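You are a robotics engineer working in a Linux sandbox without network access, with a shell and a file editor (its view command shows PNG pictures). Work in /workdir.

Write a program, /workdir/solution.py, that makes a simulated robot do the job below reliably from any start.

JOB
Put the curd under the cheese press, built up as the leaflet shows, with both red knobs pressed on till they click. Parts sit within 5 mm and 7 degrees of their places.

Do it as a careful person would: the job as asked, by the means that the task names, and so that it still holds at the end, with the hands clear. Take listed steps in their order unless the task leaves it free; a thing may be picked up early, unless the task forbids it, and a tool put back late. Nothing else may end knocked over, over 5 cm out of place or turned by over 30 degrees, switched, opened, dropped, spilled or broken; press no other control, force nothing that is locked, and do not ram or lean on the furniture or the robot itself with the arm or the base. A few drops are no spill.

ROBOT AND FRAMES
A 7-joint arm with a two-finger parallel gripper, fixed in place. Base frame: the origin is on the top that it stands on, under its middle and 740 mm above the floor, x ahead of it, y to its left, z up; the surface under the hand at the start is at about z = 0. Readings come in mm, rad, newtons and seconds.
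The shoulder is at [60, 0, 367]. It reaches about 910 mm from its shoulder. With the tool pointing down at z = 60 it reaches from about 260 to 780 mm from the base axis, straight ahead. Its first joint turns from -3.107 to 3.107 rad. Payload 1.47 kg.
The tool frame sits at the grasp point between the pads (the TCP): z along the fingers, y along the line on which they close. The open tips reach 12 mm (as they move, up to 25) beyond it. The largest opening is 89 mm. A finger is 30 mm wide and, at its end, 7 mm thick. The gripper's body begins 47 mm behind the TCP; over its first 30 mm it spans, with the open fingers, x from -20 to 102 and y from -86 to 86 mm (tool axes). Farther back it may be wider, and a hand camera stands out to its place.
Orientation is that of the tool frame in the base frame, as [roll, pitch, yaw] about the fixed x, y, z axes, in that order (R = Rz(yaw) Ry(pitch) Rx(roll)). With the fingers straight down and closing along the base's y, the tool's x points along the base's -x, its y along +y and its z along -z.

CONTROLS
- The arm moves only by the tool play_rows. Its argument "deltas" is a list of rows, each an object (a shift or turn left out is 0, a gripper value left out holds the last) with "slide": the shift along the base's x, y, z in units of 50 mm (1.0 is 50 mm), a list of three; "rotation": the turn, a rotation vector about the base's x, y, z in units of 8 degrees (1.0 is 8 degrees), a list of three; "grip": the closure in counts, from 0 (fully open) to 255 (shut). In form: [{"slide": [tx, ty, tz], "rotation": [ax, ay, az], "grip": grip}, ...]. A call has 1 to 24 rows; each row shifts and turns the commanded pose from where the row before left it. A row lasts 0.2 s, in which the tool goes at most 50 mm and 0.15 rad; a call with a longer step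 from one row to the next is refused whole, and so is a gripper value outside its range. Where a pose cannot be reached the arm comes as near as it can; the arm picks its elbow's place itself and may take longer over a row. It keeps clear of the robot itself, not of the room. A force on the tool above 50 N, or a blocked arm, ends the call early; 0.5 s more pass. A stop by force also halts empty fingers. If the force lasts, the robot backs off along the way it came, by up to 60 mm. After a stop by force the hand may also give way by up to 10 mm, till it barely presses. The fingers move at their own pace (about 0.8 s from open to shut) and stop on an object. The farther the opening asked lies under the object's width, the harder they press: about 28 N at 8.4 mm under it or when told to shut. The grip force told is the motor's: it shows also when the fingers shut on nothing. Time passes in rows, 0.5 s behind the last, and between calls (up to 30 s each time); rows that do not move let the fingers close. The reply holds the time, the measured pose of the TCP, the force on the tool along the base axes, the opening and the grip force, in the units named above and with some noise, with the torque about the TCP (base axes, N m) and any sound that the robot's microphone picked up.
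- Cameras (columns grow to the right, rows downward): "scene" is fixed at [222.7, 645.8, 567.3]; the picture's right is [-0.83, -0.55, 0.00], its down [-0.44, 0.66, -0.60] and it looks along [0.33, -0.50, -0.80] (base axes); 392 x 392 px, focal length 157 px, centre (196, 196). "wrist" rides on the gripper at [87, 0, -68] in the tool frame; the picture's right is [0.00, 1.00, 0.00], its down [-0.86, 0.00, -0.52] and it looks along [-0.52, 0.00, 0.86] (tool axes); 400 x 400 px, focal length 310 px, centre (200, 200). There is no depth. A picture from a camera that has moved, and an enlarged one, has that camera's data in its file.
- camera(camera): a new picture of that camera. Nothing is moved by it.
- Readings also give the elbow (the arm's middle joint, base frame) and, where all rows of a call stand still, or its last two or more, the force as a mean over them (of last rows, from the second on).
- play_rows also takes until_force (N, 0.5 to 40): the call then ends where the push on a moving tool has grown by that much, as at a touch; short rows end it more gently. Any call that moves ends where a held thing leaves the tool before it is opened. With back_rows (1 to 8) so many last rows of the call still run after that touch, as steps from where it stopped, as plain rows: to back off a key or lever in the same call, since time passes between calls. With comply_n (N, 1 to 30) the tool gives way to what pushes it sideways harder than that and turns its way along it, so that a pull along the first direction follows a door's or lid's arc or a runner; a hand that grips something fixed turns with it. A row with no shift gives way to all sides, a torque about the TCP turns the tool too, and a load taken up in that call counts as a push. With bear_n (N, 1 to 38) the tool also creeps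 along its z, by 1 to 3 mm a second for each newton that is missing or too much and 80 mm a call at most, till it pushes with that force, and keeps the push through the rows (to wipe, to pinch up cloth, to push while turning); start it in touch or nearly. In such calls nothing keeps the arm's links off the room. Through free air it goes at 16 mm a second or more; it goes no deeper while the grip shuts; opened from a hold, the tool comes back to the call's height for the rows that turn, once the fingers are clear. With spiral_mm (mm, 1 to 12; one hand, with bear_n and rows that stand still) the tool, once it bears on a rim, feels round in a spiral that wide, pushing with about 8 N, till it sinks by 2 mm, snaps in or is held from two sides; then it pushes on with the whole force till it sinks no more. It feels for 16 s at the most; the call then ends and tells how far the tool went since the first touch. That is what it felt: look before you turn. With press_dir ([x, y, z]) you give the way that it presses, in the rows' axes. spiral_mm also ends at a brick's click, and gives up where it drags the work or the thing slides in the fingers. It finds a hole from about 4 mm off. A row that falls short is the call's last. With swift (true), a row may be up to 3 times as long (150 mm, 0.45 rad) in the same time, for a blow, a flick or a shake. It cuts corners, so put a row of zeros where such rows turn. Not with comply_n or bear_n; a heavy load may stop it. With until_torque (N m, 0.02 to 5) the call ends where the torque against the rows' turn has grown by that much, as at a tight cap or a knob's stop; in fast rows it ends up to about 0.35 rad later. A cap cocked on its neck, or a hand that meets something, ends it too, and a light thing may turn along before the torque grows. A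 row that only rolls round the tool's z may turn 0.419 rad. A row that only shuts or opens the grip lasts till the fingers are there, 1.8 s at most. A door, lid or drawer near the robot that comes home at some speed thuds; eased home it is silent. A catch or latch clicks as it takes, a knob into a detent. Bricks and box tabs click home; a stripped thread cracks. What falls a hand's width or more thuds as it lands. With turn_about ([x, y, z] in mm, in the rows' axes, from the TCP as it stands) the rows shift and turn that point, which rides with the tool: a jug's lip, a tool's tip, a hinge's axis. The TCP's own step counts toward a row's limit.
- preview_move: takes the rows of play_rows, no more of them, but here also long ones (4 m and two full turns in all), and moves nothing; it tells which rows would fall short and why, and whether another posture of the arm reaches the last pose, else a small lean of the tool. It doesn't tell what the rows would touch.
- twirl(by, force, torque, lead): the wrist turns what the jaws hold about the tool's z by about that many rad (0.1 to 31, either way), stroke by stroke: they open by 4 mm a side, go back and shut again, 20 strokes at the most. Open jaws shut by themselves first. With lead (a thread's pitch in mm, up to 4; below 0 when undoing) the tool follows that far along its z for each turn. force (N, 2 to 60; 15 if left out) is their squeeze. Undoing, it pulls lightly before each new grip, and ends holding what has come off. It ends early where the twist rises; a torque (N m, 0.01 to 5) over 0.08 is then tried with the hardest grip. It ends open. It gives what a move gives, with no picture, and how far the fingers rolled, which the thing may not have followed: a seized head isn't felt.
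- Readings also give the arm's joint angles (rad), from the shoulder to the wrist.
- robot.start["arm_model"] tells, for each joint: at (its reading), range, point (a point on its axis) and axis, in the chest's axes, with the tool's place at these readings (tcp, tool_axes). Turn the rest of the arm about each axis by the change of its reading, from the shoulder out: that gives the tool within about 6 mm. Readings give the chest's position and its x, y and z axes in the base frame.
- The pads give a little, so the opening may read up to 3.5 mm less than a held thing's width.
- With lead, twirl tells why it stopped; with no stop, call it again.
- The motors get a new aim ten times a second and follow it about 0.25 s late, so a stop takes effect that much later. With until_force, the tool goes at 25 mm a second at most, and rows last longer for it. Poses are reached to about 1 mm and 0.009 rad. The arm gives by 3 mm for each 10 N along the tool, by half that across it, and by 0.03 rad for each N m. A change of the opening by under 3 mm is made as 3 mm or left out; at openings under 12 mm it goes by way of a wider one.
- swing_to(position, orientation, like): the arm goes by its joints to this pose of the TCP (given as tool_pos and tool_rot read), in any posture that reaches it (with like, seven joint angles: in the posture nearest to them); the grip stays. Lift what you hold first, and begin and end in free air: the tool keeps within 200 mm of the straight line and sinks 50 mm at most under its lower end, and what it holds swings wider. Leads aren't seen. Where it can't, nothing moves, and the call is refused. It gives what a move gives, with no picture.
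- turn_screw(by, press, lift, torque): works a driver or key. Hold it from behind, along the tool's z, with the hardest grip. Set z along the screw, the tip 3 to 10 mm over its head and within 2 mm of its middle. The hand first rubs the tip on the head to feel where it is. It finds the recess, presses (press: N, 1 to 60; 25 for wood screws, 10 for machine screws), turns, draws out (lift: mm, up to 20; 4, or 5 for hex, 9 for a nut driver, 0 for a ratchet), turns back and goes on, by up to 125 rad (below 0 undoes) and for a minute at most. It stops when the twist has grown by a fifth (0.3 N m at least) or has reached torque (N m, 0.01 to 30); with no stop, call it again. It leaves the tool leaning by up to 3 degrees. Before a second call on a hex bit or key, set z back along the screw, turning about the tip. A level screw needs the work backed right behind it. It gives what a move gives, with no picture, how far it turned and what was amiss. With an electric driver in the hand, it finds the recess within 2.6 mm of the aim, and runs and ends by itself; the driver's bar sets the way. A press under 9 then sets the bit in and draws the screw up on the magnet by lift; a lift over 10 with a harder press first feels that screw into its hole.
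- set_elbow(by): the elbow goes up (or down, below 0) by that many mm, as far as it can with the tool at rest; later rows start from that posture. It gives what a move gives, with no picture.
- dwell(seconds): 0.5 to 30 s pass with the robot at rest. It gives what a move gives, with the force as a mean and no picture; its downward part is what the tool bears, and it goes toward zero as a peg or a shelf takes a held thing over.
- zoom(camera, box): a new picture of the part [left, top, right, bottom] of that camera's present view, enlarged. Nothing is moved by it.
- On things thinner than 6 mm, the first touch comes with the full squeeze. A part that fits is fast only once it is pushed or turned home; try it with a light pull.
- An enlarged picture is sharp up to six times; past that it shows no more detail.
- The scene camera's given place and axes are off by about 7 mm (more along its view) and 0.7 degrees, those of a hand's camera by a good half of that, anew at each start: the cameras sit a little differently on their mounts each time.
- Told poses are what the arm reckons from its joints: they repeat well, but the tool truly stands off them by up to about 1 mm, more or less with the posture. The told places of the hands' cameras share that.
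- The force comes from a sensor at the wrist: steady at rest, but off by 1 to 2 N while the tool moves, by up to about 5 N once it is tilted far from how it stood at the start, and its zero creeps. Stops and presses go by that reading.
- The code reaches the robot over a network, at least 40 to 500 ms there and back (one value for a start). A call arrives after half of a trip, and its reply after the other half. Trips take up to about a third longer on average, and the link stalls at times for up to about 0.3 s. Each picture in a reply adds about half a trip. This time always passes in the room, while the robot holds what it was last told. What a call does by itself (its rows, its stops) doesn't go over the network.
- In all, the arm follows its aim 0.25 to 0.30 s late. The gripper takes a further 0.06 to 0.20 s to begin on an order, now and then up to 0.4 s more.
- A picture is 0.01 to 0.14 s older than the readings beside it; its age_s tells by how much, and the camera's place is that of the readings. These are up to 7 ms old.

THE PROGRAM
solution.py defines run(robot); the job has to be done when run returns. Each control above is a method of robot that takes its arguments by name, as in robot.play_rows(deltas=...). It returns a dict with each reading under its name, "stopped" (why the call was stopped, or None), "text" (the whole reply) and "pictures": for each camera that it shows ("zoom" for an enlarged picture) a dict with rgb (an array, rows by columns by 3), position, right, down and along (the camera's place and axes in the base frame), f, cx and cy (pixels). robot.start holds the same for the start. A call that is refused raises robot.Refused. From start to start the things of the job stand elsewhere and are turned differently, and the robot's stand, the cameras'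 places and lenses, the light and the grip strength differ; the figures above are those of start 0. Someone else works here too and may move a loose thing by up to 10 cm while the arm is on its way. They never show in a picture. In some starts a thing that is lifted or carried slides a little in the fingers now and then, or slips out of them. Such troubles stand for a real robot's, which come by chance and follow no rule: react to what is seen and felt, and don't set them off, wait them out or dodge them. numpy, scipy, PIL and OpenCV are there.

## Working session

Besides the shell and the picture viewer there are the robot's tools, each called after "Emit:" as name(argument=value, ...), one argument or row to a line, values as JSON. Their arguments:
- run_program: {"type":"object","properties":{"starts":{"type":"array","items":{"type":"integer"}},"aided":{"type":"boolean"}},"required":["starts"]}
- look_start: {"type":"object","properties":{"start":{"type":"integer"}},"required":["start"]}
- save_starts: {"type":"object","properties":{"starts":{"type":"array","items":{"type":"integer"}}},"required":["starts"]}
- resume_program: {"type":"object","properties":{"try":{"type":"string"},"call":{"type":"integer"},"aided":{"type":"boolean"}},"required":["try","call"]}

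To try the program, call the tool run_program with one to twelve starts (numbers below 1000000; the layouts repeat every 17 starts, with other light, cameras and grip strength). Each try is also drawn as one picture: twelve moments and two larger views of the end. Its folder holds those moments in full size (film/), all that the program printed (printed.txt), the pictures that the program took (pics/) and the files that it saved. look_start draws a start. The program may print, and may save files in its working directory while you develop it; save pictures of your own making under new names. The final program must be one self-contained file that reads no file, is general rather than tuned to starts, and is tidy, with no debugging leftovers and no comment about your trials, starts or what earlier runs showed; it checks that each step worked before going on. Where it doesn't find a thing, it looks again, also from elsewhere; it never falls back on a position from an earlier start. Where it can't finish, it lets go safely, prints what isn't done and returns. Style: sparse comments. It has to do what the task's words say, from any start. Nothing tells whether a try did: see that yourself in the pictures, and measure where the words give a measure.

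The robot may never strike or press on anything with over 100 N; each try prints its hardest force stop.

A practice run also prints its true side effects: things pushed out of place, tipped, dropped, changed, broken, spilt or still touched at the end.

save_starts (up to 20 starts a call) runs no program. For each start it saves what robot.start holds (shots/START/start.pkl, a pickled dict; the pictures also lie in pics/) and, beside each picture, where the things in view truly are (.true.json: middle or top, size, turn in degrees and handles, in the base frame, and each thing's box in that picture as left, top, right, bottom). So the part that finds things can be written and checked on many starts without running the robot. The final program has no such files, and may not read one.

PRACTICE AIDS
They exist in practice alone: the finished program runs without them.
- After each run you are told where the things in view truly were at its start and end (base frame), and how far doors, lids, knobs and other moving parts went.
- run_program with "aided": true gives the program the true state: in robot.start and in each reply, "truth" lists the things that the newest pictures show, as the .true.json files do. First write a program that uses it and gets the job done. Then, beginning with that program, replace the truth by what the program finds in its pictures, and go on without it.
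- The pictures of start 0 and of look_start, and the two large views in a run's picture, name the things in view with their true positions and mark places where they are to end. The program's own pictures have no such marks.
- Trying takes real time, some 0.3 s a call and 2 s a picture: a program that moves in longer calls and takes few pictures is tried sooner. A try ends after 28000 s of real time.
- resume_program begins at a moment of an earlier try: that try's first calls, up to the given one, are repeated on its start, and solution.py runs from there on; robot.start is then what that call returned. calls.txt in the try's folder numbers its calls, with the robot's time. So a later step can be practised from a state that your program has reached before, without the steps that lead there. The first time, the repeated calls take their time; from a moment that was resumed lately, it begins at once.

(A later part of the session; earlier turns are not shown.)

```bash
cd /workdir/dev; cat c_arm.py d_vis.py
```

```text
# ---------------------------------------------------------------- the arm's own shape

FULL_OPEN = 88.8
UPPER_ARM, FOREARM = np.hypot(52.5, 293), np.hypot(77.5, 342.5)
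WRIST_BEHIND, WRIST_ASIDE = 246.8, 76.0
CAMERA_MOUNT = Pose((86.1, -0.15, -68.8), np.array([[0, 1, 0], [-0.8557, 0, -0.5174], [-0.5174, 0, 0.8557]]).T)


def tip_reach(opening):
    return float(np.interp(opening, [0, 30, 44, 58, 72, 89], [25, 25, 23.8, 21.8, 18.5, 12.3]))


def grip_counts(opening):
    return int(round(np.interp(opening, [0, 10, 19, 30, 72, FULL_OPEN], [255, 226, 200, 170, 50, 0])))


def finger_boxes(opening):
    y, tip = opening / 2, tip_reach(opening)
    return [Box((-16, min(s * y, s * (y + thick)), tip - 60), (16, max(s * y, s * (y + thick)), end))
            for s in (-1, 1) for thick, end in ((8, tip + 1), (15, tip - 15))]


def hand_spheres(opening, closing_to=None):
    """Rows of x, y, z and radius in the tool frame; the radii include a margin."""
    y, tip = opening / 2, tip_reach(closing_to or opening)
    rows = [(88, 0, -72, 25), (70, 0, -98, 14), (52, 0, -118, 14), (-42, 0, -95, 23), (-42, 0, -125, 23),
            (0, 0, -66, 23), (0, 0, -100, 34), (0, 0, -190, 60)]
    for s in (-1, 1):
        rows += [(x, s * (y + b), tip, 1) for x in (-14, 0, 14) for b in (0.5, 6.5)]
        rows += [(x, s * (y + 3.5), tip - z, 4.5) for x in (-11, 0, 11) for z in (6, 14)]
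        rows += [(x, s * (y + 7), tip - z, 9) for x in (-8, 8) for z in (25, 37)]
        rows += [(0, s * (y + 12), tip - 50, 15), (0, s * (y + 29), tip - 68, 14), (0, s * (y + 33), tip - 85, 14)]
        rows += [(x, s * 41, -56, 13) for x in (-11, 11)]
        rows += [(0, s * 30, -70, 26), (0, s * 26, -100, 34), (0, s * 20, -135, 42)]
    return np.array(rows, float)


def arm_posture(P, R):
    """For tool poses, with the elbow up: the spare reach, the three wrist joints and spheres round the links."""
    def dot(a, b):
        return (a * b).sum(-1)

    def angle(a, b, about):
        return np.arctan2(dot(np.cross(a, b), about), dot(a, b))

    z = R[:, None, :, 2]
    foot = P[:, None] - WRIST_BEHIND * z
    x0 = unit(np.cross(np.cross(UP, foot - SHOULDER), z))

    def solve(swing):
        x6 = x0 * np.cos(swing)[..., None] + np.cross(z, x0) * np.sin(swing)[..., None]
        wrist = foot + WRIST_ASIDE * x6
        span = np.linalg.norm(wrist - SHOULDER, axis=-1)
        out = unit((wrist - SHOULDER) * [1, 1, 0])
        lean = np.arctan2(radius(wrist), wrist[..., 2] - SHOULDER[2])
        up = lean - np.arccos(np.clip((UPPER_ARM ** 2 + span ** 2 - FOREARM ** 2) / (2 * UPPER_ARM * span), -1, 1))
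        fore = lean + np.arccos(np.clip((FOREARM ** 2 + span ** 2 - UPPER_ARM ** 2) / (2 * FOREARM * span), -1, 1))
        fore = fore + np.arctan2(77.5, 342.5)
        elbow = SHOULDER + UPPER_ARM * (out * np.sin(up)[..., None] + UP * np.cos(up)[..., None])
        z5 = out * np.sin(fore)[..., None] + UP * np.cos(fore)[..., None]
        return x6, np.cross(z, x6), z5, np.cross(UP, out), wrist, elbow, span, up

    swings = np.linspace(-1.35, 1.35, 28)
    _, y6, z5, *_ = solve(np.tile(swings, (len(P), 1)))
    miss = dot(y6, z5)
    cost = np.abs(swings[:-1] + 0.05) + 9 * (miss[:, :-1] * miss[:, 1:] > 0)
    i, k = np.arange(len(P)), cost.argmin(1)
    share = np.clip(miss[i, k] / (miss[i, k] - miss[i, k + 1] + 1e-12), 0, 1)
    x6, y6, z5, side, wrist, elbow, span, up = (a[:, 0] for a in solve((swings[k] + 0.1 * share)[:, None]))
    z = z[:, 0]
    spare = np.min([UPPER_ARM + FOREARM - span, (span - 185) / 2, (up + 0.7) * 100, radius(wrist) - 110], axis=0)
    spare[cost[i, k] > 5] = -1
    joints = np.c_[angle(side, y6, z5), angle(z5, z, y6), angle(-x6, R[:, :, 0], z)]
    centres = [foot[:, 0], wrist, elbow, elbow - 50 * side, (elbow + SHOULDER) / 2]
    centres += [wrist - d * z5 - e * y6 for d, e in ((0, 50), (60, 52), (115, 25), (175, 0), (240, 0))]
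    return spare, joints, np.stack(centres, 1), vec(54, 56, 72, 68, 70, 55, 50, 56, 56, 62)


def reachable(spare, joints):
    return (spare > 3) & (np.abs(joints[:, 2]) < 2.85) & (joints[:, 1] > -1.4)


def clearance(P, R, spheres, things, load=None, posture=None):
    """The least gap for each tool pose, or -99 out of reach. A load is a set of points in the tool frame."""
    spare, joints, links, link_radii = posture or arm_posture(P, R)
    if load is not None:
        spheres = np.vstack([spheres, np.c_[load, np.zeros(len(load))]])
    points = np.concatenate([np.einsum('nij,mj->nmi', R, spheres[:, :3]) + P[:, None], links], 1)
    radii = np.broadcast_to(np.r_[spheres[:, 3], link_radii], points.shape[:2])
    gaps = np.minimum(points[..., 2] - radii, 40)
    for thing in things:
        near = np.linalg.norm(points - thing.middle, axis=-1) - radii - thing.shape.reach < gaps
        if near.any():
            gaps[near] = np.minimum(gaps[near], thing.distance(points[near]) - radii[near])
    return np.where(reachable(spare, joints), gaps.min(1), -99)


def stack(poses):
    return np.array([a.p for a in poses]), np.array([a.R for a in poses])


def eased(length, turning, pace=1.0):
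    """Shares of a leg at which its rows end: slow at both ends."""
    rows = max(length / 42, turning / 0.125) / pace
    steps = np.ones(int(np.ceil(rows + min(2.4, 2 * rows))) or 1)
    for i, share in enumerate((0.25, 0.6)[:(len(steps) - 1) // 2]):
        steps[i] = steps[-1 - i] = share
    return np.cumsum(steps) / steps.sum()


def straight(start, end, pace=1.0):
    shift, rotvec = end.p - start.p, turn_between(start.R, end.R)
    return [Pose(start.p + s * shift, turn(s * rotvec) @ start.R)
            for s in eased(np.linalg.norm(shift), np.linalg.norm(rotvec), pace)]


def arm_coordinates(pose):
    """Radius, bearing and height, then yaw, pitch and roll against the arm's plane."""
    R = spin(-bearing(pose.p)) @ pose.R @ np.diag([1.0, -1.0, -1.0])
    roll, pitch, yaw = Rotation.from_matrix(R).as_euler('yxz')[[1, 0, 2]]
    return vec(radius(pose.p), bearing(pose.p), pose.p[2], yaw, pitch, roll)


def from_arm_coordinates(rows):
    r, heading, z, yaw, pitch, roll = rows.T
    R = spin(heading) @ Rotation.from_euler('yxz', np.c_[pitch, roll, yaw]).as_matrix() @ np.diag([1.0, -1.0, -1.0])
    return np.c_[SHOULDER[0] + r * np.cos(heading), SHOULDER[1] + r * np.sin(heading), z], R


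def sweep(start, end, pace=1.0):
    """A leg that goes round the shoulder, so that the last joint stays within its range."""
    a, b = arm_coordinates(start), arm_coordinates(end)
    P, R = from_arm_coordinates(a + np.outer(np.linspace(0, 1, 13), b - a))
    length = 12 * np.linalg.norm(np.diff(P, axis=0), axis=1).max()
    turning = 12 * max(np.linalg.norm(turn_between(u, v)) for u, v in zip(R, R[1:]))
    return [Pose(*pair) for pair in zip(*from_arm_coordinates(a + np.outer(eased(length, turning, pace), b - a)))]


def lifted(pose, height):
    """The pose raised to this height, or as far towards it as the arm reaches with ease."""
    poses = [pose.raised(d) for d in np.linspace(0, max(0, height - pose.p[2]), 12)]
    spare, joints = arm_posture(*stack(poses))[:2]
    good = reachable(spare - min(8, spare[0] - 4), joints)
    return poses[-1 if good.all() else max(0, good.argmin() - 1)]


def routes(start, end, pace):
    """Ways from start to end: direct, over the top, and round by places in between."""
    yield sweep(start, end, pace)
    low = max(start.p[2], end.p[2])
    heights = [low] + [z for z in (100, 140, 190, 250, 310, 350, 390, 430, 480, 540, 600) if z > low + 15]
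    dice = np.random.default_rng(0)
    plans = [(z, z, None) for z in heights] + [(z, z, (inner, z)) for inner in (540, 430) for z in heights]
    plans += [(*dice.uniform(0, 400, 2), (dice.uniform(380, 640), dice.uniform(150, 560))) for _ in range(120)]
    for rise, fall, middle in plans:
        stops = [lifted(start, rise), lifted(end, fall)]
        if middle:
            rows = np.array([arm_coordinates(stop) for stop in stops])
            rows[:, 0], rows[:, 2], rows[:, 4:] = np.clip(rows[:, 0], 380, middle[0]), middle[1], rows[:, 4:] * 0.4
            stops[1:1] = [Pose(*pair) for pair in zip(*from_arm_coordinates(rows))]
        legs = [sweep(a, b, pace) for a, b in zip(stops, stops[1:])]
        yield sum(legs, straight(start, stops[0], pace)) + straight(stops[-1], end, pace)


def find_route(start, end, spheres, things, load=None, pace=1.0):
    """The first route with a good margin, else the one with the best margin."""
    ends = clearance(*stack([start, end]), spheres, things, load)
    best, best_gap = None, -3
    for route in routes(start, end, pace):
        P, R = stack([start] + route)
        P, R = np.vstack([P[1:], (P[1:] + P[:-1]) / 2]), np.vstack([R[1:], R[1:]])
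        wanted = np.full(len(P), 18.0)
        for pose, gap in zip((start, end), ends):
            wanted = np.minimum(wanted, gap - 1 + 0.25 * np.hypot(*(P - pose.p)[:, :2].T)
                                + 25 * np.linalg.norm(R - pose.R, axis=(1, 2)))
        gaps = clearance(P, R, spheres, things, load)
        if (gaps >= wanted).all():
            return route
        if gaps[gaps < wanted].min() > max(best_gap, 3):
            best, best_gap = route, gaps[gaps < wanted].min()
    if best is None:
        raise Trouble('no free way for the arm')
    return best


# ---------------------------------------------------------------- moving the arm

class Arm:
    def __init__(self, robot):
        self.robot = robot
        self.note(robot.start)
        self.aim = self.pose
        self.opening = self.width

    def note(self, reply):
        self.reply = reply
        self.pose = Pose(reply['tool_pos'], Rotation.from_euler('xyz', reply['tool_rot']).as_matrix())
        self.width, self.force = reply['width'], vec(*reply['contact_force'])
        return reply

    def follow(self, poses, **options):
        """Runs through these poses; tells why it stopped, if it did."""
        for first in range(0, len(poses), 24):
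            batch = [self.aim] + poses[first:first + 24]
            rows = [{'slide': ((b.p - a.p) / 50).tolist(), 'rotation': (np.degrees(turn_between(a.R, b.R)) / 8).tolist()}
                    for a, b in zip(batch, batch[1:])]
            stopped = self.note(self.robot.play_rows(deltas=rows, **options))['stopped']
            self.aim = self.pose if stopped else batch[-1]
            if stopped:
                return stopped
        return None

    def grip(self, opening):
        self.opening = opening
        self.note(self.robot.play_rows(deltas=[{'grip': grip_counts(opening)}]))

    def raise_elbow(self):
        for _ in range(3):
            if np.linalg.norm(arm_posture(*stack([self.pose]))[2][0, 2] - self.reply['elbow']) < 45:
                break
            self.note(self.robot.set_elbow(by=80))

    def shift(self, by, pace=1.0):
        return self.follow(straight(self.aim, self.aim.shifted(by), pace))

    def feel(self, direction, legs, force):
        """Goes this way in legs, pairs of a length and a step, until the push grows by the force."""
        steps = np.concatenate([np.full(int(np.ceil(length / step)), length / np.ceil(length / step))
                                for length, step in legs if length > 0])
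        return self.follow([self.aim.shifted(direction * d) for d in np.cumsum(steps)], until_force=force)

    def steer(self, point, target, within=0.35):
        """Brings a point that rides with the tool to the target, making up for the arm's sag and slack."""
        for _ in range(4):
            miss = target - self.pose.at(point)
            if np.linalg.norm(miss * [1, 1, 0.4]) < within:
                break
            stopped = self.shift(miss * 0.85)
            if stopped:
                return stopped
        return None


# ---------------------------------------------------------------- pictures

LEVEL, LEANING = (30, 30, 1.5, 0.002, 0.002, 0.3), (20, 20, 2, 0.3, 0.3, 0.3)


class View:
    """A picture with its camera. The mount is the camera's measured offset from its told place."""

    def __init__(self, picture, mount=None, opening=None):
        axes = np.c_[picture['right'], picture['down'], picture['along']]
        self.told = Pose(picture['position'], Rotation.from_matrix(axes).as_matrix())
        self.camera = self.told @ mount if mount else self.told
        self.tool = self.told @ CAMERA_MOUNT.inverse()
        self.f, self.centre = picture['f'], vec(picture['cx'], picture['cy']) - 0.5
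        self.size = picture['rgb'].shape[0]
        self.colour = cv2.GaussianBlur(np.log(picture['rgb'].astype(np.float32) + 20), (0, 0), 0.9)
        self.gx, self.gy = (cv2.Sobel(self.colour, -1, *order, scale=0.125) for order in ((1, 0), (0, 1)))
        self.fingers = [] if opening is None else finger_boxes(opening)

    def project(self, points):
        local = self.camera.local(points)
        depth = np.maximum(local[..., 2], 1)
        return self.centre + self.f * local[..., :2] / depth[..., None], depth

    def shows(self, points, things=()):
        flat = points.reshape(-1, 3)
        uv, depth = self.project(flat)
        seen = (depth > 30) & (uv > 2).all(1) & (uv < self.size - 3).all(1)
        for box in self.fingers:
            local = self.tool.local(flat[seen])
            seen[seen] = ~box.blocks(local, self.tool.local(self.camera.p) - local)
        for thing in things:
            if seen.any():
                rays, to = unit(flat[seen] - self.camera.p), thing.middle - self.camera.p
                if (to @ to - (rays @ to) ** 2).min() < thing.shape.reach ** 2:
                    seen[seen] = ~thing.hides(flat[seen], self.camera.p)
        return seen.reshape(points.shape[:-1])

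    @staticmethod
    def sample(image, uv):
        flat = uv.reshape(-1, 2).astype(np.float32)
        grid = np.vstack([flat, np.zeros((-len(flat) % 512 + 512, 2), np.float32)]).reshape(-1, 512, 2)
        values = cv2.remap(image, grid, None, cv2.INTER_LINEAR, borderMode=cv2.BORDER_REPLICATE)
        return values.reshape(-1, *image.shape[2:])[:len(flat)].reshape(uv.shape[:-1] + image.shape[2:])

    def tints(self, points):
        """Log red and log blue against green, and the brightness, at these points."""
        red, green, blue = np.moveaxis(self.sample(self.colour, self.project(points)[0]), -1, 0)
        return red - green, blue - green, green

    def normals(self, points, tangents):
        uv, depth = self.project(points)
        along = unit(self.project(points + tangents)[0] - uv)
        return uv, np.stack([-along[..., 1], along[..., 0]], -1), depth

    def contrast(self, uv, normals):
        """The change of colour along the normals, and how much like a clean edge that is, from 0 to 1."""
        gx, gy = self.sample(self.gx, uv), self.sample(self.gy, uv)
        across = ((gx * normals[..., :1] + gy * normals[..., 1:]) ** 2).sum(-1)
        total = (gx * gx + gy * gy).sum(-1) + 1e-9
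        return np.sqrt(across), across / (across + 0.022 ** 2) * (across / total) ** 8

    def edge_field(self, blur):
        """The edges as vectors at twice their normals' angle, blurred by so many pixels."""
        xx, xy, yy = ((a * b).sum(-1) for a, b in ((self.gx, self.gx), (self.gx, self.gy), (self.gy, self.gy)))
        field = np.dstack([xx - yy, 2 * xy]) / (xx + yy + 0.022 ** 2)[..., None]
        return cv2.GaussianBlur(field, (0, 0), blur) * max(1.0, blur / 2)

    def edges_near(self, uv, normals, spread):
        """Offsets in pixels of the edges along each normal, and their weights, which fall off with the spread."""
        stride = max(1.0, spread / 6)
        count = int(2.5 * spread / stride) + 2
        offsets = np.arange(-count, count + 1) * stride
        slope, quality = self.contrast(uv[:, None] + offsets[:, None] * normals[:, None], normals[:, None])
        before, here, after = slope[:, :-2], slope[:, 1:-1], slope[:, 2:]
        peaks = (here > before) & (here >= after)
        places = offsets[1:-1] + np.where(peaks, 0.5 * stride * (after - before) / (2 * here - before - after + 1e-9), 0)
        return places, peaks * quality[:, 1:-1] * np.exp(-0.5 * (places / spread) ** 2)


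def visible_edges(thing, view, others):
    """The thing's edge points and directions, in its own frame, that this view shows."""
    points, tangents = thing.shape.outline(thing.pose.local(view.camera.p))
    seen = view.shows(thing.pose.at(points), [thing, *others])
    return points[seen], tangents[seen]


def edge_pull(view, points, tangents, spread):
    """For each point: how far its edge is off in pixels, with what weight, and the pixels per mm of its shift."""
    uv, normals, depth = view.normals(points, tangents)
    spread = max(0.8, spread * view.f / np.median(depth))
    places, weights = view.edges_near(uv, normals, spread)
    total = weights.sum(1)
    miss = (weights * places).sum(1) / (total + 1e-9)
    gain = np.c_[normals * view.f, -((uv - view.centre) * normals).sum(1)] / depth[:, None] @ view.camera.R.T
    return miss, total / (total + 0.25) / spread ** 2, gain, weights.max(1)


def match(thing, views, others=()):
    """The share of the thing's visible edges that the pictures bear out."""
    hits = []
    for view in views:
        points, tangents = visible_edges(thing, view, others)
        if len(points):
            hits.extend(edge_pull(view, thing.pose.at(points), tangents @ thing.pose.R.T, 0.5)[3])
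    return np.sum(hits) / (len(hits) + 4)


def fit(thing, views, others=(), spread=4.0, loose=LEVEL, axes=EYE, rounds=10):
    """Draws the thing's edges onto those of the pictures. Loose bounds its shifts along and turns about the axes."""
    frame = np.kron(np.eye(2), axes)
    stiffness, moved = frame * (4 / np.square(loose)) @ frame.T, np.zeros(6)
    for i, width in enumerate(np.r_[np.geomspace(spread, 0.4, rounds - 2), 0.4, 0.4]):
        if i % 3 == 0:
            outlines = [visible_edges(thing, view, others) for view in views]
        middle, normal, pull = thing.middle, stiffness, -stiffness @ moved
        for view, (points, tangents) in zip(views, outlines):
            if len(points):
                points = thing.pose.at(points)
                miss, weight, gain, _ = edge_pull(view, points, tangents @ thing.pose.R.T, width)
                jacobian = np.c_[gain, np.cross(points - middle, gain)]
                normal = normal + jacobian.T * weight @ jacobian
                pull = pull + jacobian.T @ (weight * miss)
        step = 1.4 ** (i < rounds - 2) * np.linalg.solve(normal, pull)
        if thing.shape.round:
            step[3:] -= (step[3:] @ thing.pose.axis) * thing.pose.axis
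        moved += step
        R = turn(step[3:]) @ thing.pose.R
        thing = thing.moved_to(Pose(middle + step[:3] - R @ thing.shape.middle, R))
    return thing


def find_board(views):
    """The board's rough place, from its blue in pictures laid flat. None if they don't show it."""
    cell, half = 6.0, 170
    axis = np.arange(-half, half + 1) * cell
    ground = np.stack(np.broadcast_arrays(axis[None], axis[:, None], BOARD_TOP), -1)
    evidence = np.zeros(ground.shape[:2], np.float32)
    for view in views:
        red, blue, _ = view.tints(ground)
        evidence += view.shows(ground) * (1.0 * (blue - red > 0.12) * (red < -0.05) - 1.0 * (blue - red < -0.4))
    evidence, best = np.clip(evidence, -1, 1), (0, None)
    patch = ground[half - 80:half + 81, half - 80:half + 81]
    for yaw in np.radians(np.arange(0, 360, 2)):
        x, y, _ = np.moveaxis(patch @ spin(yaw), -1, 0)
        outside = np.maximum(np.abs(x) - 390, np.abs(y + 60) - 160)
        pattern = np.where((np.abs(x) < 120) & (np.abs(y) < 75), -1, (outside < 0) - 0.5 * (np.abs(outside - 20) < 20))
        _, score, _, (i, j) = cv2.minMaxLoc(cv2.filter2D(evidence, -1, pattern.astype(np.float32)))
        if score > best[0]:
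            best = score, Pose((axis[i], axis[j], 0), spin(yaw))
    return best[1] if best[0] > 2000 else None


def calibrate(views, base, others, mount, spread):
    """Fits the wrist camera's mount and the base's place together, from pictures taken all round the base."""
    stiffness = np.diag(4 / np.square([30, 30, 1, 0.001, 0.001, 0.3, 6, 6, 6, 0.02, 0.02, 0.02]))
    moved = np.zeros(12)
    for width in np.r_[np.geomspace(spread, 0.4, 14), 0.4, 0.4]:
        normal, pull = stiffness.copy(), -stiffness @ moved
        for view in views:
            view.camera = view.told @ mount
            points, tangents = visible_edges(base, view, others)
            if len(points) > 20:
                points = base.pose.at(points)
                miss, weight, gain, _ = edge_pull(view, points, tangents @ base.pose.R.T, width)
                local = gain @ view.camera.R
                jacobian = np.c_[gain, np.cross(points - base.pose.p, gain), -local,
                                 -np.cross(view.camera.local(points), local)]
                normal += jacobian.T * weight @ jacobian
                pull += jacobian.T @ (weight * miss)
        step = np.linalg.solve(normal, pull)
        moved += step
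        base = base.moved_to(Pose(base.pose.p + step[:3], turn(step[3:6]) @ base.pose.R))
        mount = mount @ Pose(step[6:9], turn(step[9:]))
    for view in views:
        view.camera = view.told @ mount
    return base, mount
```

```bash
cd /workdir/dev; cat e_find.py f_plan.py
```

```text
# ---------------------------------------------------------------- finding things

def tinted(shape, view, points):
    red, blue, _ = view.tints(points)
    return (np.abs(red - shape.tint[0]) < shape.tint[2]) & (np.abs(blue - shape.tint[1]) < shape.tint[3])


def likeness(thing, views, others):
    """How well the pictures bear out the thing's edges and colour, from 0 to 1."""
    score = match(thing, views, others)
    if thing.shape.tint:
        spots = thing.pose.at(thing.shape.spots)
        hits = np.concatenate([tinted(thing.shape, v, spots)[v.shows(spots, others)] for v in views])
        score *= min(1.0, 1.5 * (hits.sum() + 0.5) / (len(hits) + 1))
    return score


def attitudes(shape, board, tumbled):
    """The rotations in which a part may rest, each with whether it needs an edge to lean on."""
    def all_round(lean, end):
        return [spin(yaw) @ turn(lean * EYE[0]) for yaw in np.arange(0, end, min(0.4, 6 / shape.reach))]

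    flat = [EYE] if shape.round else all_round(0, np.pi)
    if tumbled:
        flat += [R @ turn(np.pi * EYE[0]) for R in flat]
        flat += all_round({FOLLOWER: 1.98, PRESS_BAR: 1.85}.get(shape, np.pi / 2), 2 * np.pi)
    result = [(R, False) for R in flat]
    if shape.width < 60 and shape is not ROD:
        most = np.arcsin(min(0.8, BOARD_TOP / shape.width))
        leans = [0.6 * most, most] if most > 0.4 else [0.85 * most]
        leans += [np.pi - 0.8] * (shape is KNOB)
        for lean, side in itertools.product(leans, range(8)):
            hinge = board.pose.R @ spin(side * np.pi / 4)[:, 0]
            result += [(turn(lean * hinge) @ R, True) for R in ([EYE] if shape.round else all_round(0, np.pi)[::2])]
    return result


def support(points, board, base):
    """The height of the table, the board or the base under these points."""
    height = np.zeros(points.shape[:-1])
    for thing in (board, base):
        slab = thing.shape.solids[0]
        over = (np.abs(thing.pose.local(points) - slab.middle) < slab.half)[..., :2].all(-1)
        height[over] = thing.pose.p[2] + 2 * slab.half[2]
    return height


def resting(shape, places, views, board, base, tumbled):
    """For each attitude, where the part's origin is when it rests with its middle over one of the places."""
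    if shape.tint:
        spots = (places + UP * support(places, board, base)[:, None])[:, None] + shape.spots[::2]
        places = places[sum((tinted(shape, view, spots) & view.shows(spots)).sum(1) for view in views) > 1]
    under = support(places, board, base)
    beside = np.max([support(places + step, board, base) for step in circle(shape.width, 0, 8)], axis=0) > under
    for R, leaning in attitudes(shape, board, tumbled):
        keep = beside if leaning else slice(None)
        origins = places[keep] - R @ shape.middle
        origins[:, 2] = under[keep] - (shape.skin @ R[2]).min()
        yield R, origins


def guesses(thing, views, others, options, count, alike):
    """The poses among the options, pairs of a rotation and origins, whose outlines stand out most."""
    shape, found, fields = thing.shape, [], {}
    for R, origins in options:
        if shape.tint and len(origins):
            spots = origins[:, None] + shape.spots[::2] @ R.T
            seen = [view.shows(spots) for view in views]
            hits = sum((tinted(shape, view, spots) & mask).sum(1) for view, mask in zip(views, seen))
            origins = origins[hits > 0.4 * np.sum(seen, axis=(0, 2)) + 1]
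        if not len(origins):
            continue
        total, weight = np.zeros(len(origins)), np.zeros(len(origins))
        for view in views:
            rows = np.flatnonzero(view.shows(origins[:, None] + shape.ends @ R.T).any(1))
            if len(rows):
                eye = (view.camera.p - origins[rows].mean(0)) @ R
                points, tangents = shape.outline(eye)
                chosen = np.flatnonzero(~thing.moved_to(Pose()).hides(points, eye))
                chosen = chosen[np.linspace(0, len(chosen) - 1, 56).astype(int)]
                outline = origins[rows, None] + points[chosen] @ R.T
                uv, n, depth = view.normals(outline, tangents[chosen] @ R.T)
                if view not in fields:
                    fields[view] = view.edge_field(min(8, max(1.0, 2 * view.f / np.median(depth))))
                field, seen = view.sample(fields[view], uv), view.shows(outline)
                agreement = field[..., 0] * (n[..., 0] ** 2 - n[..., 1] ** 2) + 2 * field[..., 1] * n[..., 0] * n[..., 1]
                total[rows] += (agreement * seen).sum(1)
                weight[rows] += seen.sum(1)
        scores = total / (weight + 30)
        for _ in range(4):
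            best = scores.argmax()
            if scores[best] > 0.05:
                found.append((scores[best], thing.moved_to(Pose(origins[best], R))))
            scores[np.linalg.norm(origins - origins[best], axis=1) < 25] = 0
    kept = []
    for _, guess in sorted(found, key=lambda pair: -pair[0]):
        skin = guess.pose.at(shape.skin)
        free = all((other.distance(skin) < -3).mean() < 0.1 and other.distance(guess.middle) > 0 for other in others)
        if free and sum(np.linalg.norm(guess.middle - k.middle) < 25 for k in kept) < alike:
            kept.append(guess)
        if len(kept) == count:
            break
    return kept


def search(thing, views, others, options, count=12, alike=4):
    """The best fit among the options, with its likeness."""
    best = 0.0, None
    for guess in guesses(thing, views, others, options, count, alike):
        near = [view for view in views if view.shows(guess.pose.at(thing.shape.skin)).mean() > 0.15]
        if near:
            level = abs(guess.pose.axis[2]) > 0.999
            guess = fit(guess, near, others, 3, LEVEL if level else LEANING, rounds=8)
            score = likeness(guess, near, others) * (1 if level else 0.93)
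            best = max(best, (score, guess), key=lambda pair: pair[0])
    return best


def grid(frame, low, high, step=4.0):
    x, y = np.meshgrid(np.arange(low[0], high[0], step), np.arange(low[1], high[1], step))
    return frame.at(np.c_[x.ravel(), y.ravel(), 0 * x.ravel()]) * [1, 1, 0]


# ---------------------------------------------------------------- choosing grasps

HOVER, LIFT = 85.0, 30.0
TWO_WAYS_UP = (TIE_BAR, LARGE, MEDIUM, SMALL)


class Hold:
    """A way to hold a part: the tool's pose in the part's frame, the width between the pads, and a cost."""

    def __init__(self, contact, width, R, bite, aside, cost):
        self.tool = Pose(contact - R @ vec(aside, 0, tip_reach(width) - bite), R)
        self.width, self.aside, self.cost = width, aside, cost + 0.3 * abs(aside)
        self.pitch = np.arctan2(R[2, 0], -R[2, 2]) if abs(R[2, 1]) < 0.5 else np.pi


def holds(shape):
    all_round = np.radians(np.arange(-180, 180, 7.5))
    steep = all_round[(all_round > -0.55) & (all_round < 0.95)]
    half_turn = np.radians(np.arange(0, 180, 15))

    def family(contact, width, bites, yaws=(0,), pitches=steep, asides=(0,), cost=0.0, frame=EYE):
        return [Hold(vec(*contact), width, frame @ hand_turn(yaw, pitch), bite, aside, cost + 0.25 * (bites[0] - bite))
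                for yaw, pitch, bite, aside in itertools.product(yaws, pitches, bites, asides)]

    def by_wall(r, z, width, bites, yaws=(0,), cost=0.0):
        return [hold for yaw in yaws for side in (-r, r)
                for hold in family(spin(yaw) @ vec(0, side, z), width, bites, [yaw], cost=cost)]

    def across(length, bites):
        line = np.outer(np.arange(length) + 0.5, UP)
        result = []
        for hold in family(UP * length / 2, 2 * shape.width, bites, pitches=all_round, asides=(0, -4, 4, -8, 8, -11, 11)):
            x, _, z = hold.tool.local(line).T
            covered = ((np.abs(x) < 13) & (z < tip_reach(hold.width) - 2)).sum()
            hold.cost += 12 / max(covered, 1)
            result += [hold] * int(covered >= 5)
        return result

    if shape is DISH:
        return by_wall(53.5, 14, 5, (8, 5, 2, -1))
    if shape is RACK:
        return family((0, 0, 9), 5, (6, 3, 0)) + by_wall(48, 21, 7, (12, 5, 2), half_turn, cost=3)
    if shape is HOOP:
        return by_wall(41.5, 65, 7, (12, 8, 4))
    if shape is FOLLOWER:
        return family((0, 0, 47), 36, (13, 8, 4), pitches=all_round)
    if shape is ROD:
        return family((0, 0, 215), 16, (10, 5, 2), pitches=all_round)
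    if shape is PRESS_BAR:
        return family((0, 0, 45), 10, (15, 8), half_turn)
    if shape is TIE_BAR:
        return family((25, 0, 7), 28, (7, 4)) + family((0, 0, 7), 28, (7, 4), cost=3)
    if shape is KNOB:
        return across(16, (8, 5.5, 3, 0.5, -2)) + family((0, 0, 10), 20, (8, 5, 2), (0, np.pi), [0], (0, -5, 5), 3,
                                                         turn(np.pi / 2 * EYE[0]))
    return across(shape.height, shape.height / 2 - vec(2.5, 5, 7.5, 10))


HOLDS = {shape: holds(shape) for shape in (DISH, RACK, HOOP, FOLLOWER, ROD, PRESS_BAR, TIE_BAR, LARGE, MEDIUM, SMALL, KNOB)}


def lookalikes(shape, pose):
    """The poses in which the part looks as it does in this one."""
    turns = [EYE, spin(np.pi)]
    if shape.round:
        heading = np.arctan2(pose.axis[1], pose.axis[0]) if np.hypot(*pose.axis[:2]) > 0.03 else bearing(pose.p)
        pose = Pose(pose.p, leaning_to(pose.axis) @ spin(heading) if pose.axis[2] > 0 else
                    leaning_to(-pose.axis) @ hand_turn(heading))
        turns = spin(np.radians(np.arange(0, 360, 15)))
    poses = [pose @ Pose(R=R) for R in turns]
    if shape in TWO_WAYS_UP:
        poses += [p @ Pose(2 * shape.middle, hand_turn(0)) for p in poses]
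    return poses


def opening_for(width, play):
    return min(FULL_OPEN, max(width + 2 * play, 14))


def hold_costs(shape, choices, poses, things, play, rise):
    """The cost of each hold with the part in each pose: of coming and going along the fingers, and of rising."""
    costs = np.full((len(choices), len(poses)), np.inf)
    (tool_p, tool_R), (part_p, part_R) = stack([hold.tool for hold in choices]), stack(poses)
    P, R = np.einsum('kij,nj->nki', part_R, tool_p) + part_p, np.einsum('kij,njl->nkil', part_R, tool_R)
    widths, part = vec(*(hold.width for hold in choices))[:, None], Thing('', shape, Pose())
    for width in np.unique(widths):
        i, k = np.nonzero((widths == width) & (R[..., 2, 2] < -0.3) & (R[..., 2, 0] > -0.65)
                          & (np.abs(R[..., 2, 1]) < 0.7))
        spheres = hand_spheres(opening_for(width, play), width)
        own = (part.distance(np.einsum('nij,mj->nmi', tool_R, spheres[:, :3]) + tool_p[:, None]) - spheres[:, 3]).min(1)
        i, k = i[own[i] > 0], k[own[i] > 0]
        gaps, spare = np.full(len(i), 40.0), np.full(len(i), 99.0)
        for back, up in ((0, 0), (8, 0), (35, 0), (60, 0), (HOVER, 0), (0, rise / 2), (0, rise)):
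            if len(i):
                p, r = P[i, k] - back * R[i, k, :, 2] + up * UP, R[i, k]
                posture = arm_posture(p, r)
                gap = clearance(p, r, spheres, things, posture=posture)
                gaps = np.minimum(gaps, gap if back or up else np.where(gap > 0.8, 4 + 3 * gap, 0))
                spare = np.minimum(spare, posture[0])
                keep = gaps > 1
                i, k, gaps, spare = i[keep], k[keep], gaps[keep], spare[keep]
        if len(i):
            twist = arm_posture(P[i, k], R[i, k])[1][:, 2]
            costs[i, k] = (30 / gaps + 40 / spare + 3 * np.arccos(np.clip(-R[i, k, 2, 2], -1, 1)) ** 2
                           + 8 * R[i, k, 2, 1] ** 2 + 0.05 * twist ** 4 + 0.1 * np.abs(twist))
    return costs


class Grasp:
    """A hold, with the part's pose where it is picked and where it is put."""

    def __init__(self, cost, hold, start, goal, play):
        self.cost, self.hold, self.start, self.goal = cost, hold, start, goal
        self.opening = opening_for(hold.width, play)
        self.tool = start @ hold.tool
        self.hover = self.tool.shifted(-HOVER * self.tool.axis)


class Picks:
    """The ways to pick a part up where it lies. They favour the hand's present turn, if that is given."""

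    def __init__(self, part, things, hand=None):
        self.shape, self.things, self.hand = part.shape, things, hand
        self.starts, self.tiers = lookalikes(part.shape, part.pose), {}

    def tier(self, tight):
        if tight not in self.tiers:
            play, choices = (3 if tight else 6), [h for h in HOLDS[self.shape] if tight or not h.aside]
            costs = hold_costs(self.shape, choices, self.starts, self.things, play, LIFT)
            usable = np.flatnonzero(np.isfinite(costs).any(1))
            choices, costs = [choices[n] for n in usable], costs[usable]
            if self.hand is not None and choices:
                costs += 1.5 * np.array([[np.abs(s.R @ h.tool.R - self.hand).sum() > 0.15 for s in self.starts]
                                         for h in choices])
            self.tiers[tight] = play, choices, costs + vec(*(h.cost + 2 * tight for h in choices))[:, None]
        return self.tiers[tight]

    def ease(self):
        """The cost of the best pick."""
        cost = self.tier(False)[2].min(initial=np.inf)
        return cost if cost < 9 else min(cost, self.tier(True)[2].min(initial=np.inf))

    def towards(self, goals, rise=LIFT, pitches=(-4, 4), things=None):
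        """The best grasp that takes the part to one of the goals, or None."""
        best = None
        for tight in (False, True):
            if best and best.cost < 15:
                break
            play, choices, picks = self.tier(tight)
            rows = [n for n in np.argsort(picks.min(1)) if pitches[0] < choices[n].pitch < pitches[1]
                    and any((goal.R @ choices[n].tool.R)[2, 2] < -0.3 for goal in goals)][:90]
            if rows:
                places = hold_costs(self.shape, [choices[n] for n in rows], goals, things or self.things, play, rise)
                totals = picks[rows].min(1) + places.min(1)
                m = totals.argmin()
                if totals[m] < (best.cost if best else np.inf):
                    n = rows[m]
                    best = Grasp(totals[m], choices[n], self.starts[picks[n].argmin()], goals[places[m].argmin()], play)
        return best


def free_spots(shape, board, things):
    """Places on the board with room for the part and the hand, the best first and well apart."""
    inset = shape.width + 22
    spots = grid(board.pose, (inset - 390, inset - 220), (391 - inset, 101 - inset), 12)
    low, high = (np.min([t.distance(spots + UP * z) for t in things if t is not board], axis=0) for z in (26, 150))
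    low -= shape.width
    scores = np.minimum(low, 60) + 0.4 * np.minimum(high, 130) - 0.3 * np.maximum(np.abs(radius(spots) - 450) - 80, 0)
    chosen = []
    for n in np.argsort(-scores):
        if low[n] > 12 and len(chosen) < 8 and all(np.linalg.norm(spots[n] - other) > 50 for other in chosen):
            chosen.append(spots[n])
    return chosen


def set_down(picks, spots, lean):
    """The best grasp that sets the part down on one of the spots, leaning by this much from upright."""
    shape, best = picks.shape, None
    for spot in spots:
        turns = [spin(bearing(spot) + yaw) @ turn(lean * EYE[1]) @ spin(roll)
                 for yaw in np.radians(np.arange(-180, 180, 15)) if not 1 < lean < 2 or abs(yaw) < 1.7
                 for roll in ((0,) if lean in (0, np.pi) else np.arange(4) * np.pi / 2)]
        goals = [Pose(spot - (R @ shape.middle) * [1, 1, 0] + UP * (BOARD_TOP - (shape.skin @ R[2]).min()), R)
                 for R in turns]
        if shape in TWO_WAYS_UP:
            goals += [goal @ Pose(2 * shape.middle, hand_turn(0)) for goal in goals]
        grasp = picks.towards(goals)
        if grasp and (best is None or grasp.cost < best.cost - 2):
            best = grasp
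        if best and best.cost < picks.ease() + 10:
            break
    return best


def better_place(part, picks, spots, moved):
    """A grasp that sets the part down more upright than it is or, if it hasn't been moved yet, just nearer."""
    tilt = np.pi - part.pose.tilt if part.shape in TWO_WAYS_UP and part.pose.tilt > 2 else part.pose.tilt
    leans = [0, 0.26, 0.45] + [np.pi / 2, np.pi / 2 + 0.3, np.pi - 0.3, np.pi] * (part.shape in (KNOB, FOLLOWER))
    for lean in leans:
        if lean < tilt - 0.6 or not moved:
            grasp = set_down(picks, spots, lean)
            if grasp:
                return grasp
    return None


class Step:
    """A part's place: off the base's middle, over the base's top, and how far it is guided on the way down."""

    def __init__(self, name, shape, x, seat, guided, pitches=(-0.55, 0.7)):
        self.name, self.shape, self.x, self.seat, self.guided, self.pitches = name, shape, x, seat, guided, pitches


STEPS = [Step('whey dish', DISH, 0, 0, 10), Step('draining rack', RACK, 0, 3, 17), Step('curd hoop', HOOP, 0, 17, 12),
         Step('follower', FOLLOWER, 0, 62, 30),
         Step('first guide rod', ROD, -ROD_SPAN, -30, 30), Step('second guide rod', ROD, ROD_SPAN, -30, 30),
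         Step('pressing bar', PRESS_BAR, 0, 121, 106), Step('large weight', LARGE, 0, 137, 60),
         Step('medium weight', MEDIUM, 0, 159, 38), Step('small weight', SMALL, 0, 177, 20),
         Step('tie bar', TIE_BAR, 0, 201.5, 25.5),
         Step('first knob', KNOB, -ROD_SPAN, 215.5, 11.5, (-0.3, 0.3)),
         Step('second knob', KNOB, ROD_SPAN, 215.5, 11.5, (-0.3, 0.3))]
```

```bash
cd /workdir/dev; cat g_bench.py h_job.py
```

```text
# ---------------------------------------------------------------- keeping track of the things

SURE, LIKELY = 0.5, 0.3
HOMES = {'first guide rod': Pose((-205, 65, 14)), 'second guide rod': Pose((205, 65, 14)),
         'pressing bar': Pose((335, -40, 24), spin(np.pi / 2)), 'tie bar': Pose((150, -190, 24))}


class Bench:
    """What is known of the things on the table, and the moves and looks that keep it up to date."""

    def __init__(self, robot):
        self.robot, self.arm, self.mount = robot, Arm(robot), Pose()
        self.focal = robot.start['pictures']['wrist']['f']
        self.board, self.holders, self.base, self.leaflet = (
            Thing(*a) for a in (('board', BOARD), ('holders', HOLDERS), ('base', BASE), ('leaflet', LEAFLET)))
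        self.fixtures = [Thing('stand', STAND, Pose()), self.board, self.holders, self.base, self.leaflet]
        self.parts = [Thing(step.name, step.shape) for step in STEPS]
        self.held, self.in_hand = None, None

    def things(self, *but):
        return [t for t in self.fixtures + self.parts if t.pose is not None and t is not self.held and t not in but]

    def check(self, stopped):
        if stopped:
            raise Trouble(stopped)

    def go(self, target):
        arm = self.arm
        load = self.in_hand.at(self.held.shape.skin) if self.held else None
        self.check(arm.follow(find_route(arm.aim, target, hand_spheres(arm.opening), self.things(), load,
                                         0.75 if self.held else 1.0)))
        arm.raise_elbow()

    def picture(self, around=None, reach=0.0):
        """A wrist picture, enlarged round a point if one is given."""
        if around is not None:
            local = (self.arm.pose @ CAMERA_MOUNT @ self.mount).local(around)
            half = int(np.clip(reach * self.focal / local[2], 34, 200))
            left, top = np.clip(200 + self.focal * local[:2] / local[2] - half, 0, 400 - 2 * half).astype(int).tolist()
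            picture = self.robot.zoom(camera='wrist', box=[left, top, left + 2 * half, top + 2 * half])['pictures']['zoom']
        else:
            picture = self.robot.camera(camera='wrist')['pictures']['wrist']
        return View(picture, self.mount, self.arm.width)

    def face(self, target, distance, yaw=0.0, pitch=0.5, but=None):
        """Points the wrist camera at the target, as nearly from this side as there is room and a clear sight."""
        options = list(itertools.product(np.arange(-2.6, 2.7, 0.325), (-0.2, 0, 0.25, 0.5, 0.75), (1, 1.3, 1.7)))
        turns = [hand_turn(bearing(target) + a, b) for a, b, _ in options]
        poses = [Pose(target - R @ CAMERA_MOUNT.at(vec(0, -0.08, 1) * distance * c), R)
                 for R, (_, _, c) in zip(turns, options)]
        gaps, spare = clearance(*stack(poses), hand_spheres(self.arm.opening), self.things()), arm_posture(*stack(poses))[0]
        costs = vec(*(abs(a - yaw) + 2 * abs(b - pitch) + 3 * c for a, b, c in options)) + 12 / np.maximum(spare, 1)
        costs[(gaps < 15) | ((stack(poses)[0][:, 2] < 335) & (self.leaflet.pose is None))] = np.inf
        for n in np.argsort(costs)[:np.isfinite(costs).sum()]:
            eye = poses[n].at(CAMERA_MOUNT.p)
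            if not any(thing.hides(target[None], eye)[0] for thing in self.things(but) if thing.distance(target) > 0):
                try:
                    find_route(self.arm.aim, poses[n], hand_spheres(self.arm.opening), self.things())
                except Trouble:
                    continue
                self.go(poses[n])
                return True
        return False

    def look(self, target, distance, **side):
        return [self.picture()] if self.face(target, distance, **side) else []

    def overview(self, yaw=0.0):
        """Pictures of the whole board and the table round it."""
        places = [(-350, -50), (-120, -50), (120, -50), (350, -50), (210, 120), (-210, 120)]
        places = [self.board.pose.at((x, y, 60)) for x, y in places]
        return sum((self.look(place, 400, yaw=yaw) for place in places), [])

    def rise(self):
        """Takes the hand up over everything and turns it to the middle of its last joint's range."""
        arm = self.arm
        self.check(arm.shift(UP * max(0.0, 360 - arm.aim.p[2])))
        twist, top = arm.reply['joint angles'][6], arm.aim
        self.check(arm.follow([Pose(top.p, spin(twist * s) @ top.R) for s in eased(0, abs(twist))]))
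        arm.raise_elbow()

    def locate_board(self):
        views = [View(picture) for picture in self.robot.start['pictures'].values()]
        for heading in (0, 0.9, -0.9, None):
            self.board.pose = find_board(views)
            if self.board.pose:
                return
            if heading is not None:
                views += self.look(SHOULDER * [1, 1, 0] + spin(heading) @ vec(450, 0, 14), 500)
        raise Trouble('the board was not found')

    def locate_base(self, views):
        frame = self.board.pose
        places = grid(frame, (-50, -50), (51, 51)) + UP * BOARD_TOP
        options = [(frame.R @ spin(yaw), places) for yaw in np.arange(-0.1, 0.11, 0.025)]
        guess = guesses(self.base, views, [], options, 1, 1)
        if not guess:
            return False
        base, self.mount = calibrate(views, guess[0], [], self.mount, 7)
        self.base.pose = base.pose
        board = self.board.moved_to(Pose(base.pose.p * [1, 1, 0], spin(base.pose.yaw)))
        self.board.pose = self.holders.pose = Pose(board.pose.p, board.pose.R)
        return match(base, views) > LIKELY

    def locate_leaflet(self, views):
        places = grid(self.board.pose, (-300, 60), (300, 330), 8)
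        options = [(self.board.pose.R @ spin(yaw), places) for yaw in np.arange(-0.52, 0.53, 0.04)]
        score, found = search(self.leaflet, views, self.things(self.board, self.holders), options, 5)
        if score > LIKELY:
            self.leaflet.pose = found.pose
        return score > LIKELY

    def spot(self, part, views, places, tumbled, **effort):
        """Searches the pictures for a part resting at one of the places; tells how sure the find is."""
        options = resting(part.shape, places, views, self.board, self.base, tumbled or part.shape is KNOB)
        return search(part, views, self.things(part), options, **effort)

    def table(self):
        return grid(self.board.pose, (-540, -255), (560, 270))

    def survey(self):
        """Finds the board, the base, the leaflet and all the parts, and measures the wrist camera's mount."""
        self.rise()
        self.locate_board()
        views = self.overview()
        for yaw in (0.9, -0.9, None):
            if self.locate_base(views) and self.locate_leaflet(views):
                break
            if yaw is None:
                raise Trouble('the base or the leaflet was not found')
            views += self.overview(yaw)
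        for part in self.parts:
            if part.name in HOMES:
                found = fit(part.moved_to(self.board.pose @ HOMES[part.name]), views, self.things(), 3)
                part.pose = found.pose if likeness(found, views, self.things()) > LIKELY else None
        for part in sorted(self.parts, key=lambda p: -p.shape.width):
            if part.pose is None:
                score, found = self.spot(part, views, self.table(), False)
                part.pose = found.pose if score > LIKELY else None
        near = sum((self.look(self.base.pose.at(UP * BASE_HEIGHT), 220, yaw=yaw, pitch=0.0)
                    for yaw in (-2.3, -0.8, 0.8, 2.3)), [])
        base, self.mount = calibrate(views + near, self.base, self.things(self.base), self.mount, 2.5)
        self.base.pose = base.pose
        self.board.pose = self.holders.pose = fit(self.board, views, self.things(self.board), 2).pose
        for thing in self.parts + [self.leaflet]:
            if thing.pose is not None:
                thing.pose = self.refit(thing, views, 2.5).pose

    def refit(self, thing, views, spread):
        return fit(thing, views, self.things(thing), spread, LEVEL if abs(thing.pose.axis[2]) > 0.999 else LEANING)

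    def confirm(self, part):
        """Measures a part that the wrist camera faces; tells whether it is there."""
        views = [self.picture(part.middle, part.shape.reach + 18)]
        found = self.refit(part, views, 4)
        score = likeness(found, views, self.things(part))
        if part.shape is KNOB or score < SURE:
            places = grid(Pose(part.middle), (-14, -14), (15, 15), 2)
            score, found = max((score, found), self.spot(part, views, places, False, count=24, alike=24),
                               key=lambda pair: pair[0])
        if score > SURE - 0.07:
            part.pose = found.pose
        return score > SURE - 0.07

    def seek(self, part):
        """Looks for a part round its last known place, then all over the table."""
        last, part.pose = part.pose and part.middle * [1, 1, 0], None
        self.arm.grip(FULL_OPEN)
        views = []
        for attempt in range(0 if last is not None else 2, 5):
            if attempt < 2:
                views += self.look(last + UP * 60, 320, yaw=1.2 * attempt)
                places = grid(Pose(last), (-170, -170), (170, 170))
            else:
                views, places = self.overview((0, 0.9, -0.9)[attempt - 2]), self.table()
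            for tumbled in (False, True):
                score, found = self.spot(part, views, places, tumbled)
                if score > LIKELY:
                    part.pose = found.pose
                    if self.face(part.middle, 150 + part.shape.reach, but=part) and self.confirm(part):
                        return
                    part.pose = None
        raise Trouble('it was not found')


# ---------------------------------------------------------------- building the press

class Builder(Bench):
    def __init__(self, robot):
        super().__init__(robot)
        self.done, self.moved = 0, set()

    def place_of(self, n):
        """Where a part belongs, going by the parts that guide it as they were last seen."""
        step, parts = STEPS[n], self.parts
        p, yaw = self.base.pose.at((step.x, 0, BASE_HEIGHT + step.seat)), self.base.pose.yaw
        guides = self.guides(n) if n <= self.done else []
        tops = [g.pose.at(UP * g.shape.height) for g in guides if g is not self.base]
        if tops:
            p[:2] = np.mean(tops, axis=0)[:2]
        if len(tops) == 2:
            yaw = np.arctan2(tops[1][1] - tops[0][1], tops[1][0] - tops[0][0])
        return Pose(p, spin(yaw))

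    def guides(self, n):
        step, rods = STEPS[n], [p for p in self.parts if p.shape is ROD]
        if step.shape in (DISH, ROD):
            return [self.base]
        if step.shape in (PRESS_BAR, TIE_BAR):
            return rods
        if step.shape is KNOB:
            return [rods[step.x > 0]]
        return [p for p in self.parts if p.shape is PRESS_BAR] if step.shape in TWO_WAYS_UP else [self.parts[n - 1]]

    def things_at(self, turn_of, but):
        """The things as they will stand when it is this part's turn."""
        built = [p.moved_to(self.place_of(n)) for n, p in enumerate(self.parts[:turn_of]) if n >= self.done]
        return self.things(but, *self.parts[self.done:turn_of]) + built

    def plan(self, n, fitting, hand=None):
        """A grasp that takes the part to its place or else to a better spot; and which of the two it is."""
        part, step = self.parts[n], STEPS[n]
        picks = Picks(part, self.things(part), hand)
        if fitting:
            grasp = picks.towards(lookalikes(part.shape, self.place_of(n)), step.guided + 25, step.pitches)
            if grasp:
                return grasp, True
        spots = free_spots(part.shape, self.board, self.things(part) + self.things_at(n, part))
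        grasp = better_place(part, picks, spots, part in self.moved)
        if grasp is None:
            raise Trouble('there is no way to take it')
        return grasp, False

    def pick(self, n, fitting):
        part, arm = self.parts[n], self.arm
        if part.pose is None:
            self.seek(part)
        if part.shape is KNOB and not (self.face(part.middle, 170, pitch=0.3, but=part) and self.confirm(part)):
            self.seek(part)
        grasp, direct = self.plan(n, fitting)
        for _ in range(5):
            if arm.opening < grasp.opening or arm.aim.p[2] > 0:
                arm.grip(grasp.opening)
            self.go(grasp.hover)
            if not self.confirm(part):
                self.seek(part)
                grasp, direct = self.plan(n, fitting)
                continue
            before, (grasp, direct) = grasp, self.plan(n, fitting, grasp.tool.R)
            if (np.linalg.norm(grasp.hover.p - before.hover.p) < 10 and grasp.opening == before.opening
                    and np.linalg.norm(turn_between(grasp.tool.R, before.tool.R)) < 0.14):
                break
        else:
            raise Trouble('it could not be measured well')
        along = grasp.tool.axis
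        near = grasp.tool.shifted(-along * 45)
        self.check(arm.follow(straight(arm.aim, near)) or arm.steer(np.zeros(3), near.p, 0.6))
        if arm.feel(along, [(37, 5), (8, 2.7)], 5) and (grasp.tool.p - arm.pose.p) @ along > 3:
            arm.shift(-along * 50)
            raise Trouble('the fingers met something')
        arm.grip(0)
        if abs(arm.width - grasp.hold.width) > 4.5 or arm.width < 1.5:
            arm.grip(grasp.opening)
            arm.shift(-along * HOVER)
            raise Trouble('the fingers missed it')
        self.held, self.in_hand = part, arm.pose.inverse() @ grasp.start
        self.in_hand.p[1] = grasp.hold.tool.inverse().p[1]
        arm.opening = grasp.hold.width
        self.check(arm.shift(UP * LIFT, 0.4))
        return grasp, direct

    def carry(self, pose):
        self.go(pose @ self.in_hand.inverse())

    def measure_held(self, guides=(), spread=4.0):
        """Measures how the part sits in the fingers and, in the same picture, the parts that are to guide it."""
        part, tool = self.held, self.arm.pose
        part.pose = tool @ self.in_hand
        aim = part.pose.p if part.shape is ROD else part.middle
        views = [self.picture(aim, 50 if part.shape is ROD else part.shape.reach + 25)]
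        found = fit(part, views, self.things(), spread, (6, 0.6, 6, 0.03, 0.15, 0.05), tool.R)
        if likeness(found, views, self.things()) < LIKELY:
            raise Trouble('it is not seen in the fingers')
        shift = np.linalg.norm(found.pose.p - part.pose.p)
        part.pose, self.in_hand = found.pose, tool.inverse() @ found.pose
        for guide in guides:
            seen = fit(guide, views, self.things(guide) + [part], 1.2, (0.3, 0.3, 0.2, 0.0005, 0.0005, 0.001))
            if likeness(seen, views, self.things(guide) + [part]) > LIKELY:
                guide.pose = seen.pose
        return shift

    def let_go(self, grasp):
        arm, part = self.arm, self.held
        part.pose = arm.pose @ self.in_hand
        arm.grip(grasp.opening)
        self.held = None
        self.check(arm.shift(-arm.aim.axis * HOVER, 0.6))

    def set_aside(self, part, grasp):
        self.carry(grasp.goal.raised(LIFT))
        self.measure_held()
        self.check(self.arm.follow(straight(self.arm.aim, grasp.goal.raised(8) @ self.in_hand.inverse())))
        self.arm.feel(-UP, [(11, 1.5)], 3)
        self.let_go(grasp)
        self.moved.add(part)
        if grasp.goal.tilt < 1:
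            part.pose = Pose(part.middle * [1, 1, 0] + UP * BOARD_TOP, spin(part.pose.yaw))

    def insert(self, n, grasp):
        """Lowers the held part into its place."""
        step, arm = STEPS[n], self.arm
        facing = self.place_of(n).inverse() @ grasp.goal

        def over(height):
            return (self.place_of(n) @ Pose(facing.p, facing.R)).raised(height)

        self.carry(over(step.guided + 22))
        for attempt in range(4):
            self.measure_held(self.guides(n))
            foot = np.zeros(3)
            self.check(arm.follow(straight(arm.aim, over(step.guided + 5) @ self.in_hand.inverse(), 0.5)))
            self.measure_held(self.guides(n), 2)
            self.check(arm.steer(self.in_hand.at(foot), over(step.guided + 4).p))
            legs = [(10, 2), (step.guided - 11, 5), (10, 1.25)]
            arm.feel(-UP, legs, 3 if step.shape is FOLLOWER else 7)
            left = (arm.pose @ self.in_hand).p[2] - over(0).p[2]
            if left < (step.guided - 2.5 if step.shape is KNOB else 4):
                return
            self.check(arm.shift(UP * (step.guided + 15 - left), 0.4))
        raise Trouble('it does not go in')

    def in_place(self, n):
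        """Looks whether a part sits where it belongs."""
        part, goal = self.parts[n], self.place_of(n)
        views = [self.picture(part.pose.at(UP * part.shape.height * (0.9 if part.shape is ROD else 0.5)),
                              50 if part.shape is ROD else part.shape.reach + 18)]
        found = fit(part, views, self.things(part), 3, (10, 10, 5, 0.05, 0.05, 0.1))
        score = likeness(found, views, self.things(part))
        part.pose = found.pose
        return score > LIKELY and np.linalg.norm(found.middle - goal.at(part.shape.middle)) < 4.5

    def press_home(self, n):
        knob, arm = self.parts[n], self.arm
        arm.grip(0)
        arm.opening = 0
        top = knob.pose.at(UP * KNOB.height)
        R = spin(np.arctan2(arm.aim.R[1, 0], arm.aim.R[0, 0])) @ hand_turn(0)
        self.check(arm.follow(straight(arm.aim, Pose(top + UP * (tip_reach(0) + 6), R))))
        arm.feel(-UP, [(36, 1.5)], 38)
        arm.shift(UP * (top[2] + HOVER - arm.aim.p[2]))
        arm.grip(40)

    def fit_part(self, n):
        for _ in range(4):
            grasp, direct = self.pick(n, True)
            if direct:
                self.insert(n, grasp)
                self.let_go(grasp)
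                if STEPS[n].shape is KNOB:
                    self.press_home(n)
                    self.parts[n].pose = self.place_of(n)
                if not self.in_place(n):
                    raise Trouble('it does not sit in its place')
                return
            self.set_aside(self.parts[n], grasp)
        raise Trouble('it could not be turned upright')

    def fetch_early(self):
        """Sets down nearer the parts that the growing press would put out of easy reach."""
        now = self.done
        for n, part in enumerate(self.parts):
            if n > now and part.pose is not None and part not in self.moved:
                late = Picks(part, self.things_at(n, part)).ease()
                if late > 11:
                    costs = [Picks(part, self.things_at(k, part)).ease() for k in range(now, min(8, n))]
                    if costs[0] + 5 < late and costs[0] < min(costs) + 1:
                        self.set_aside(part, self.pick(n, False)[0])

    def build(self):
        self.survey()
        for n in range(len(STEPS)):
            if 4 <= n < 8:
                self.fetch_early()
            self.fit_part(n)
            self.done += 1


def run(robot):
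    Builder(robot).build()
```

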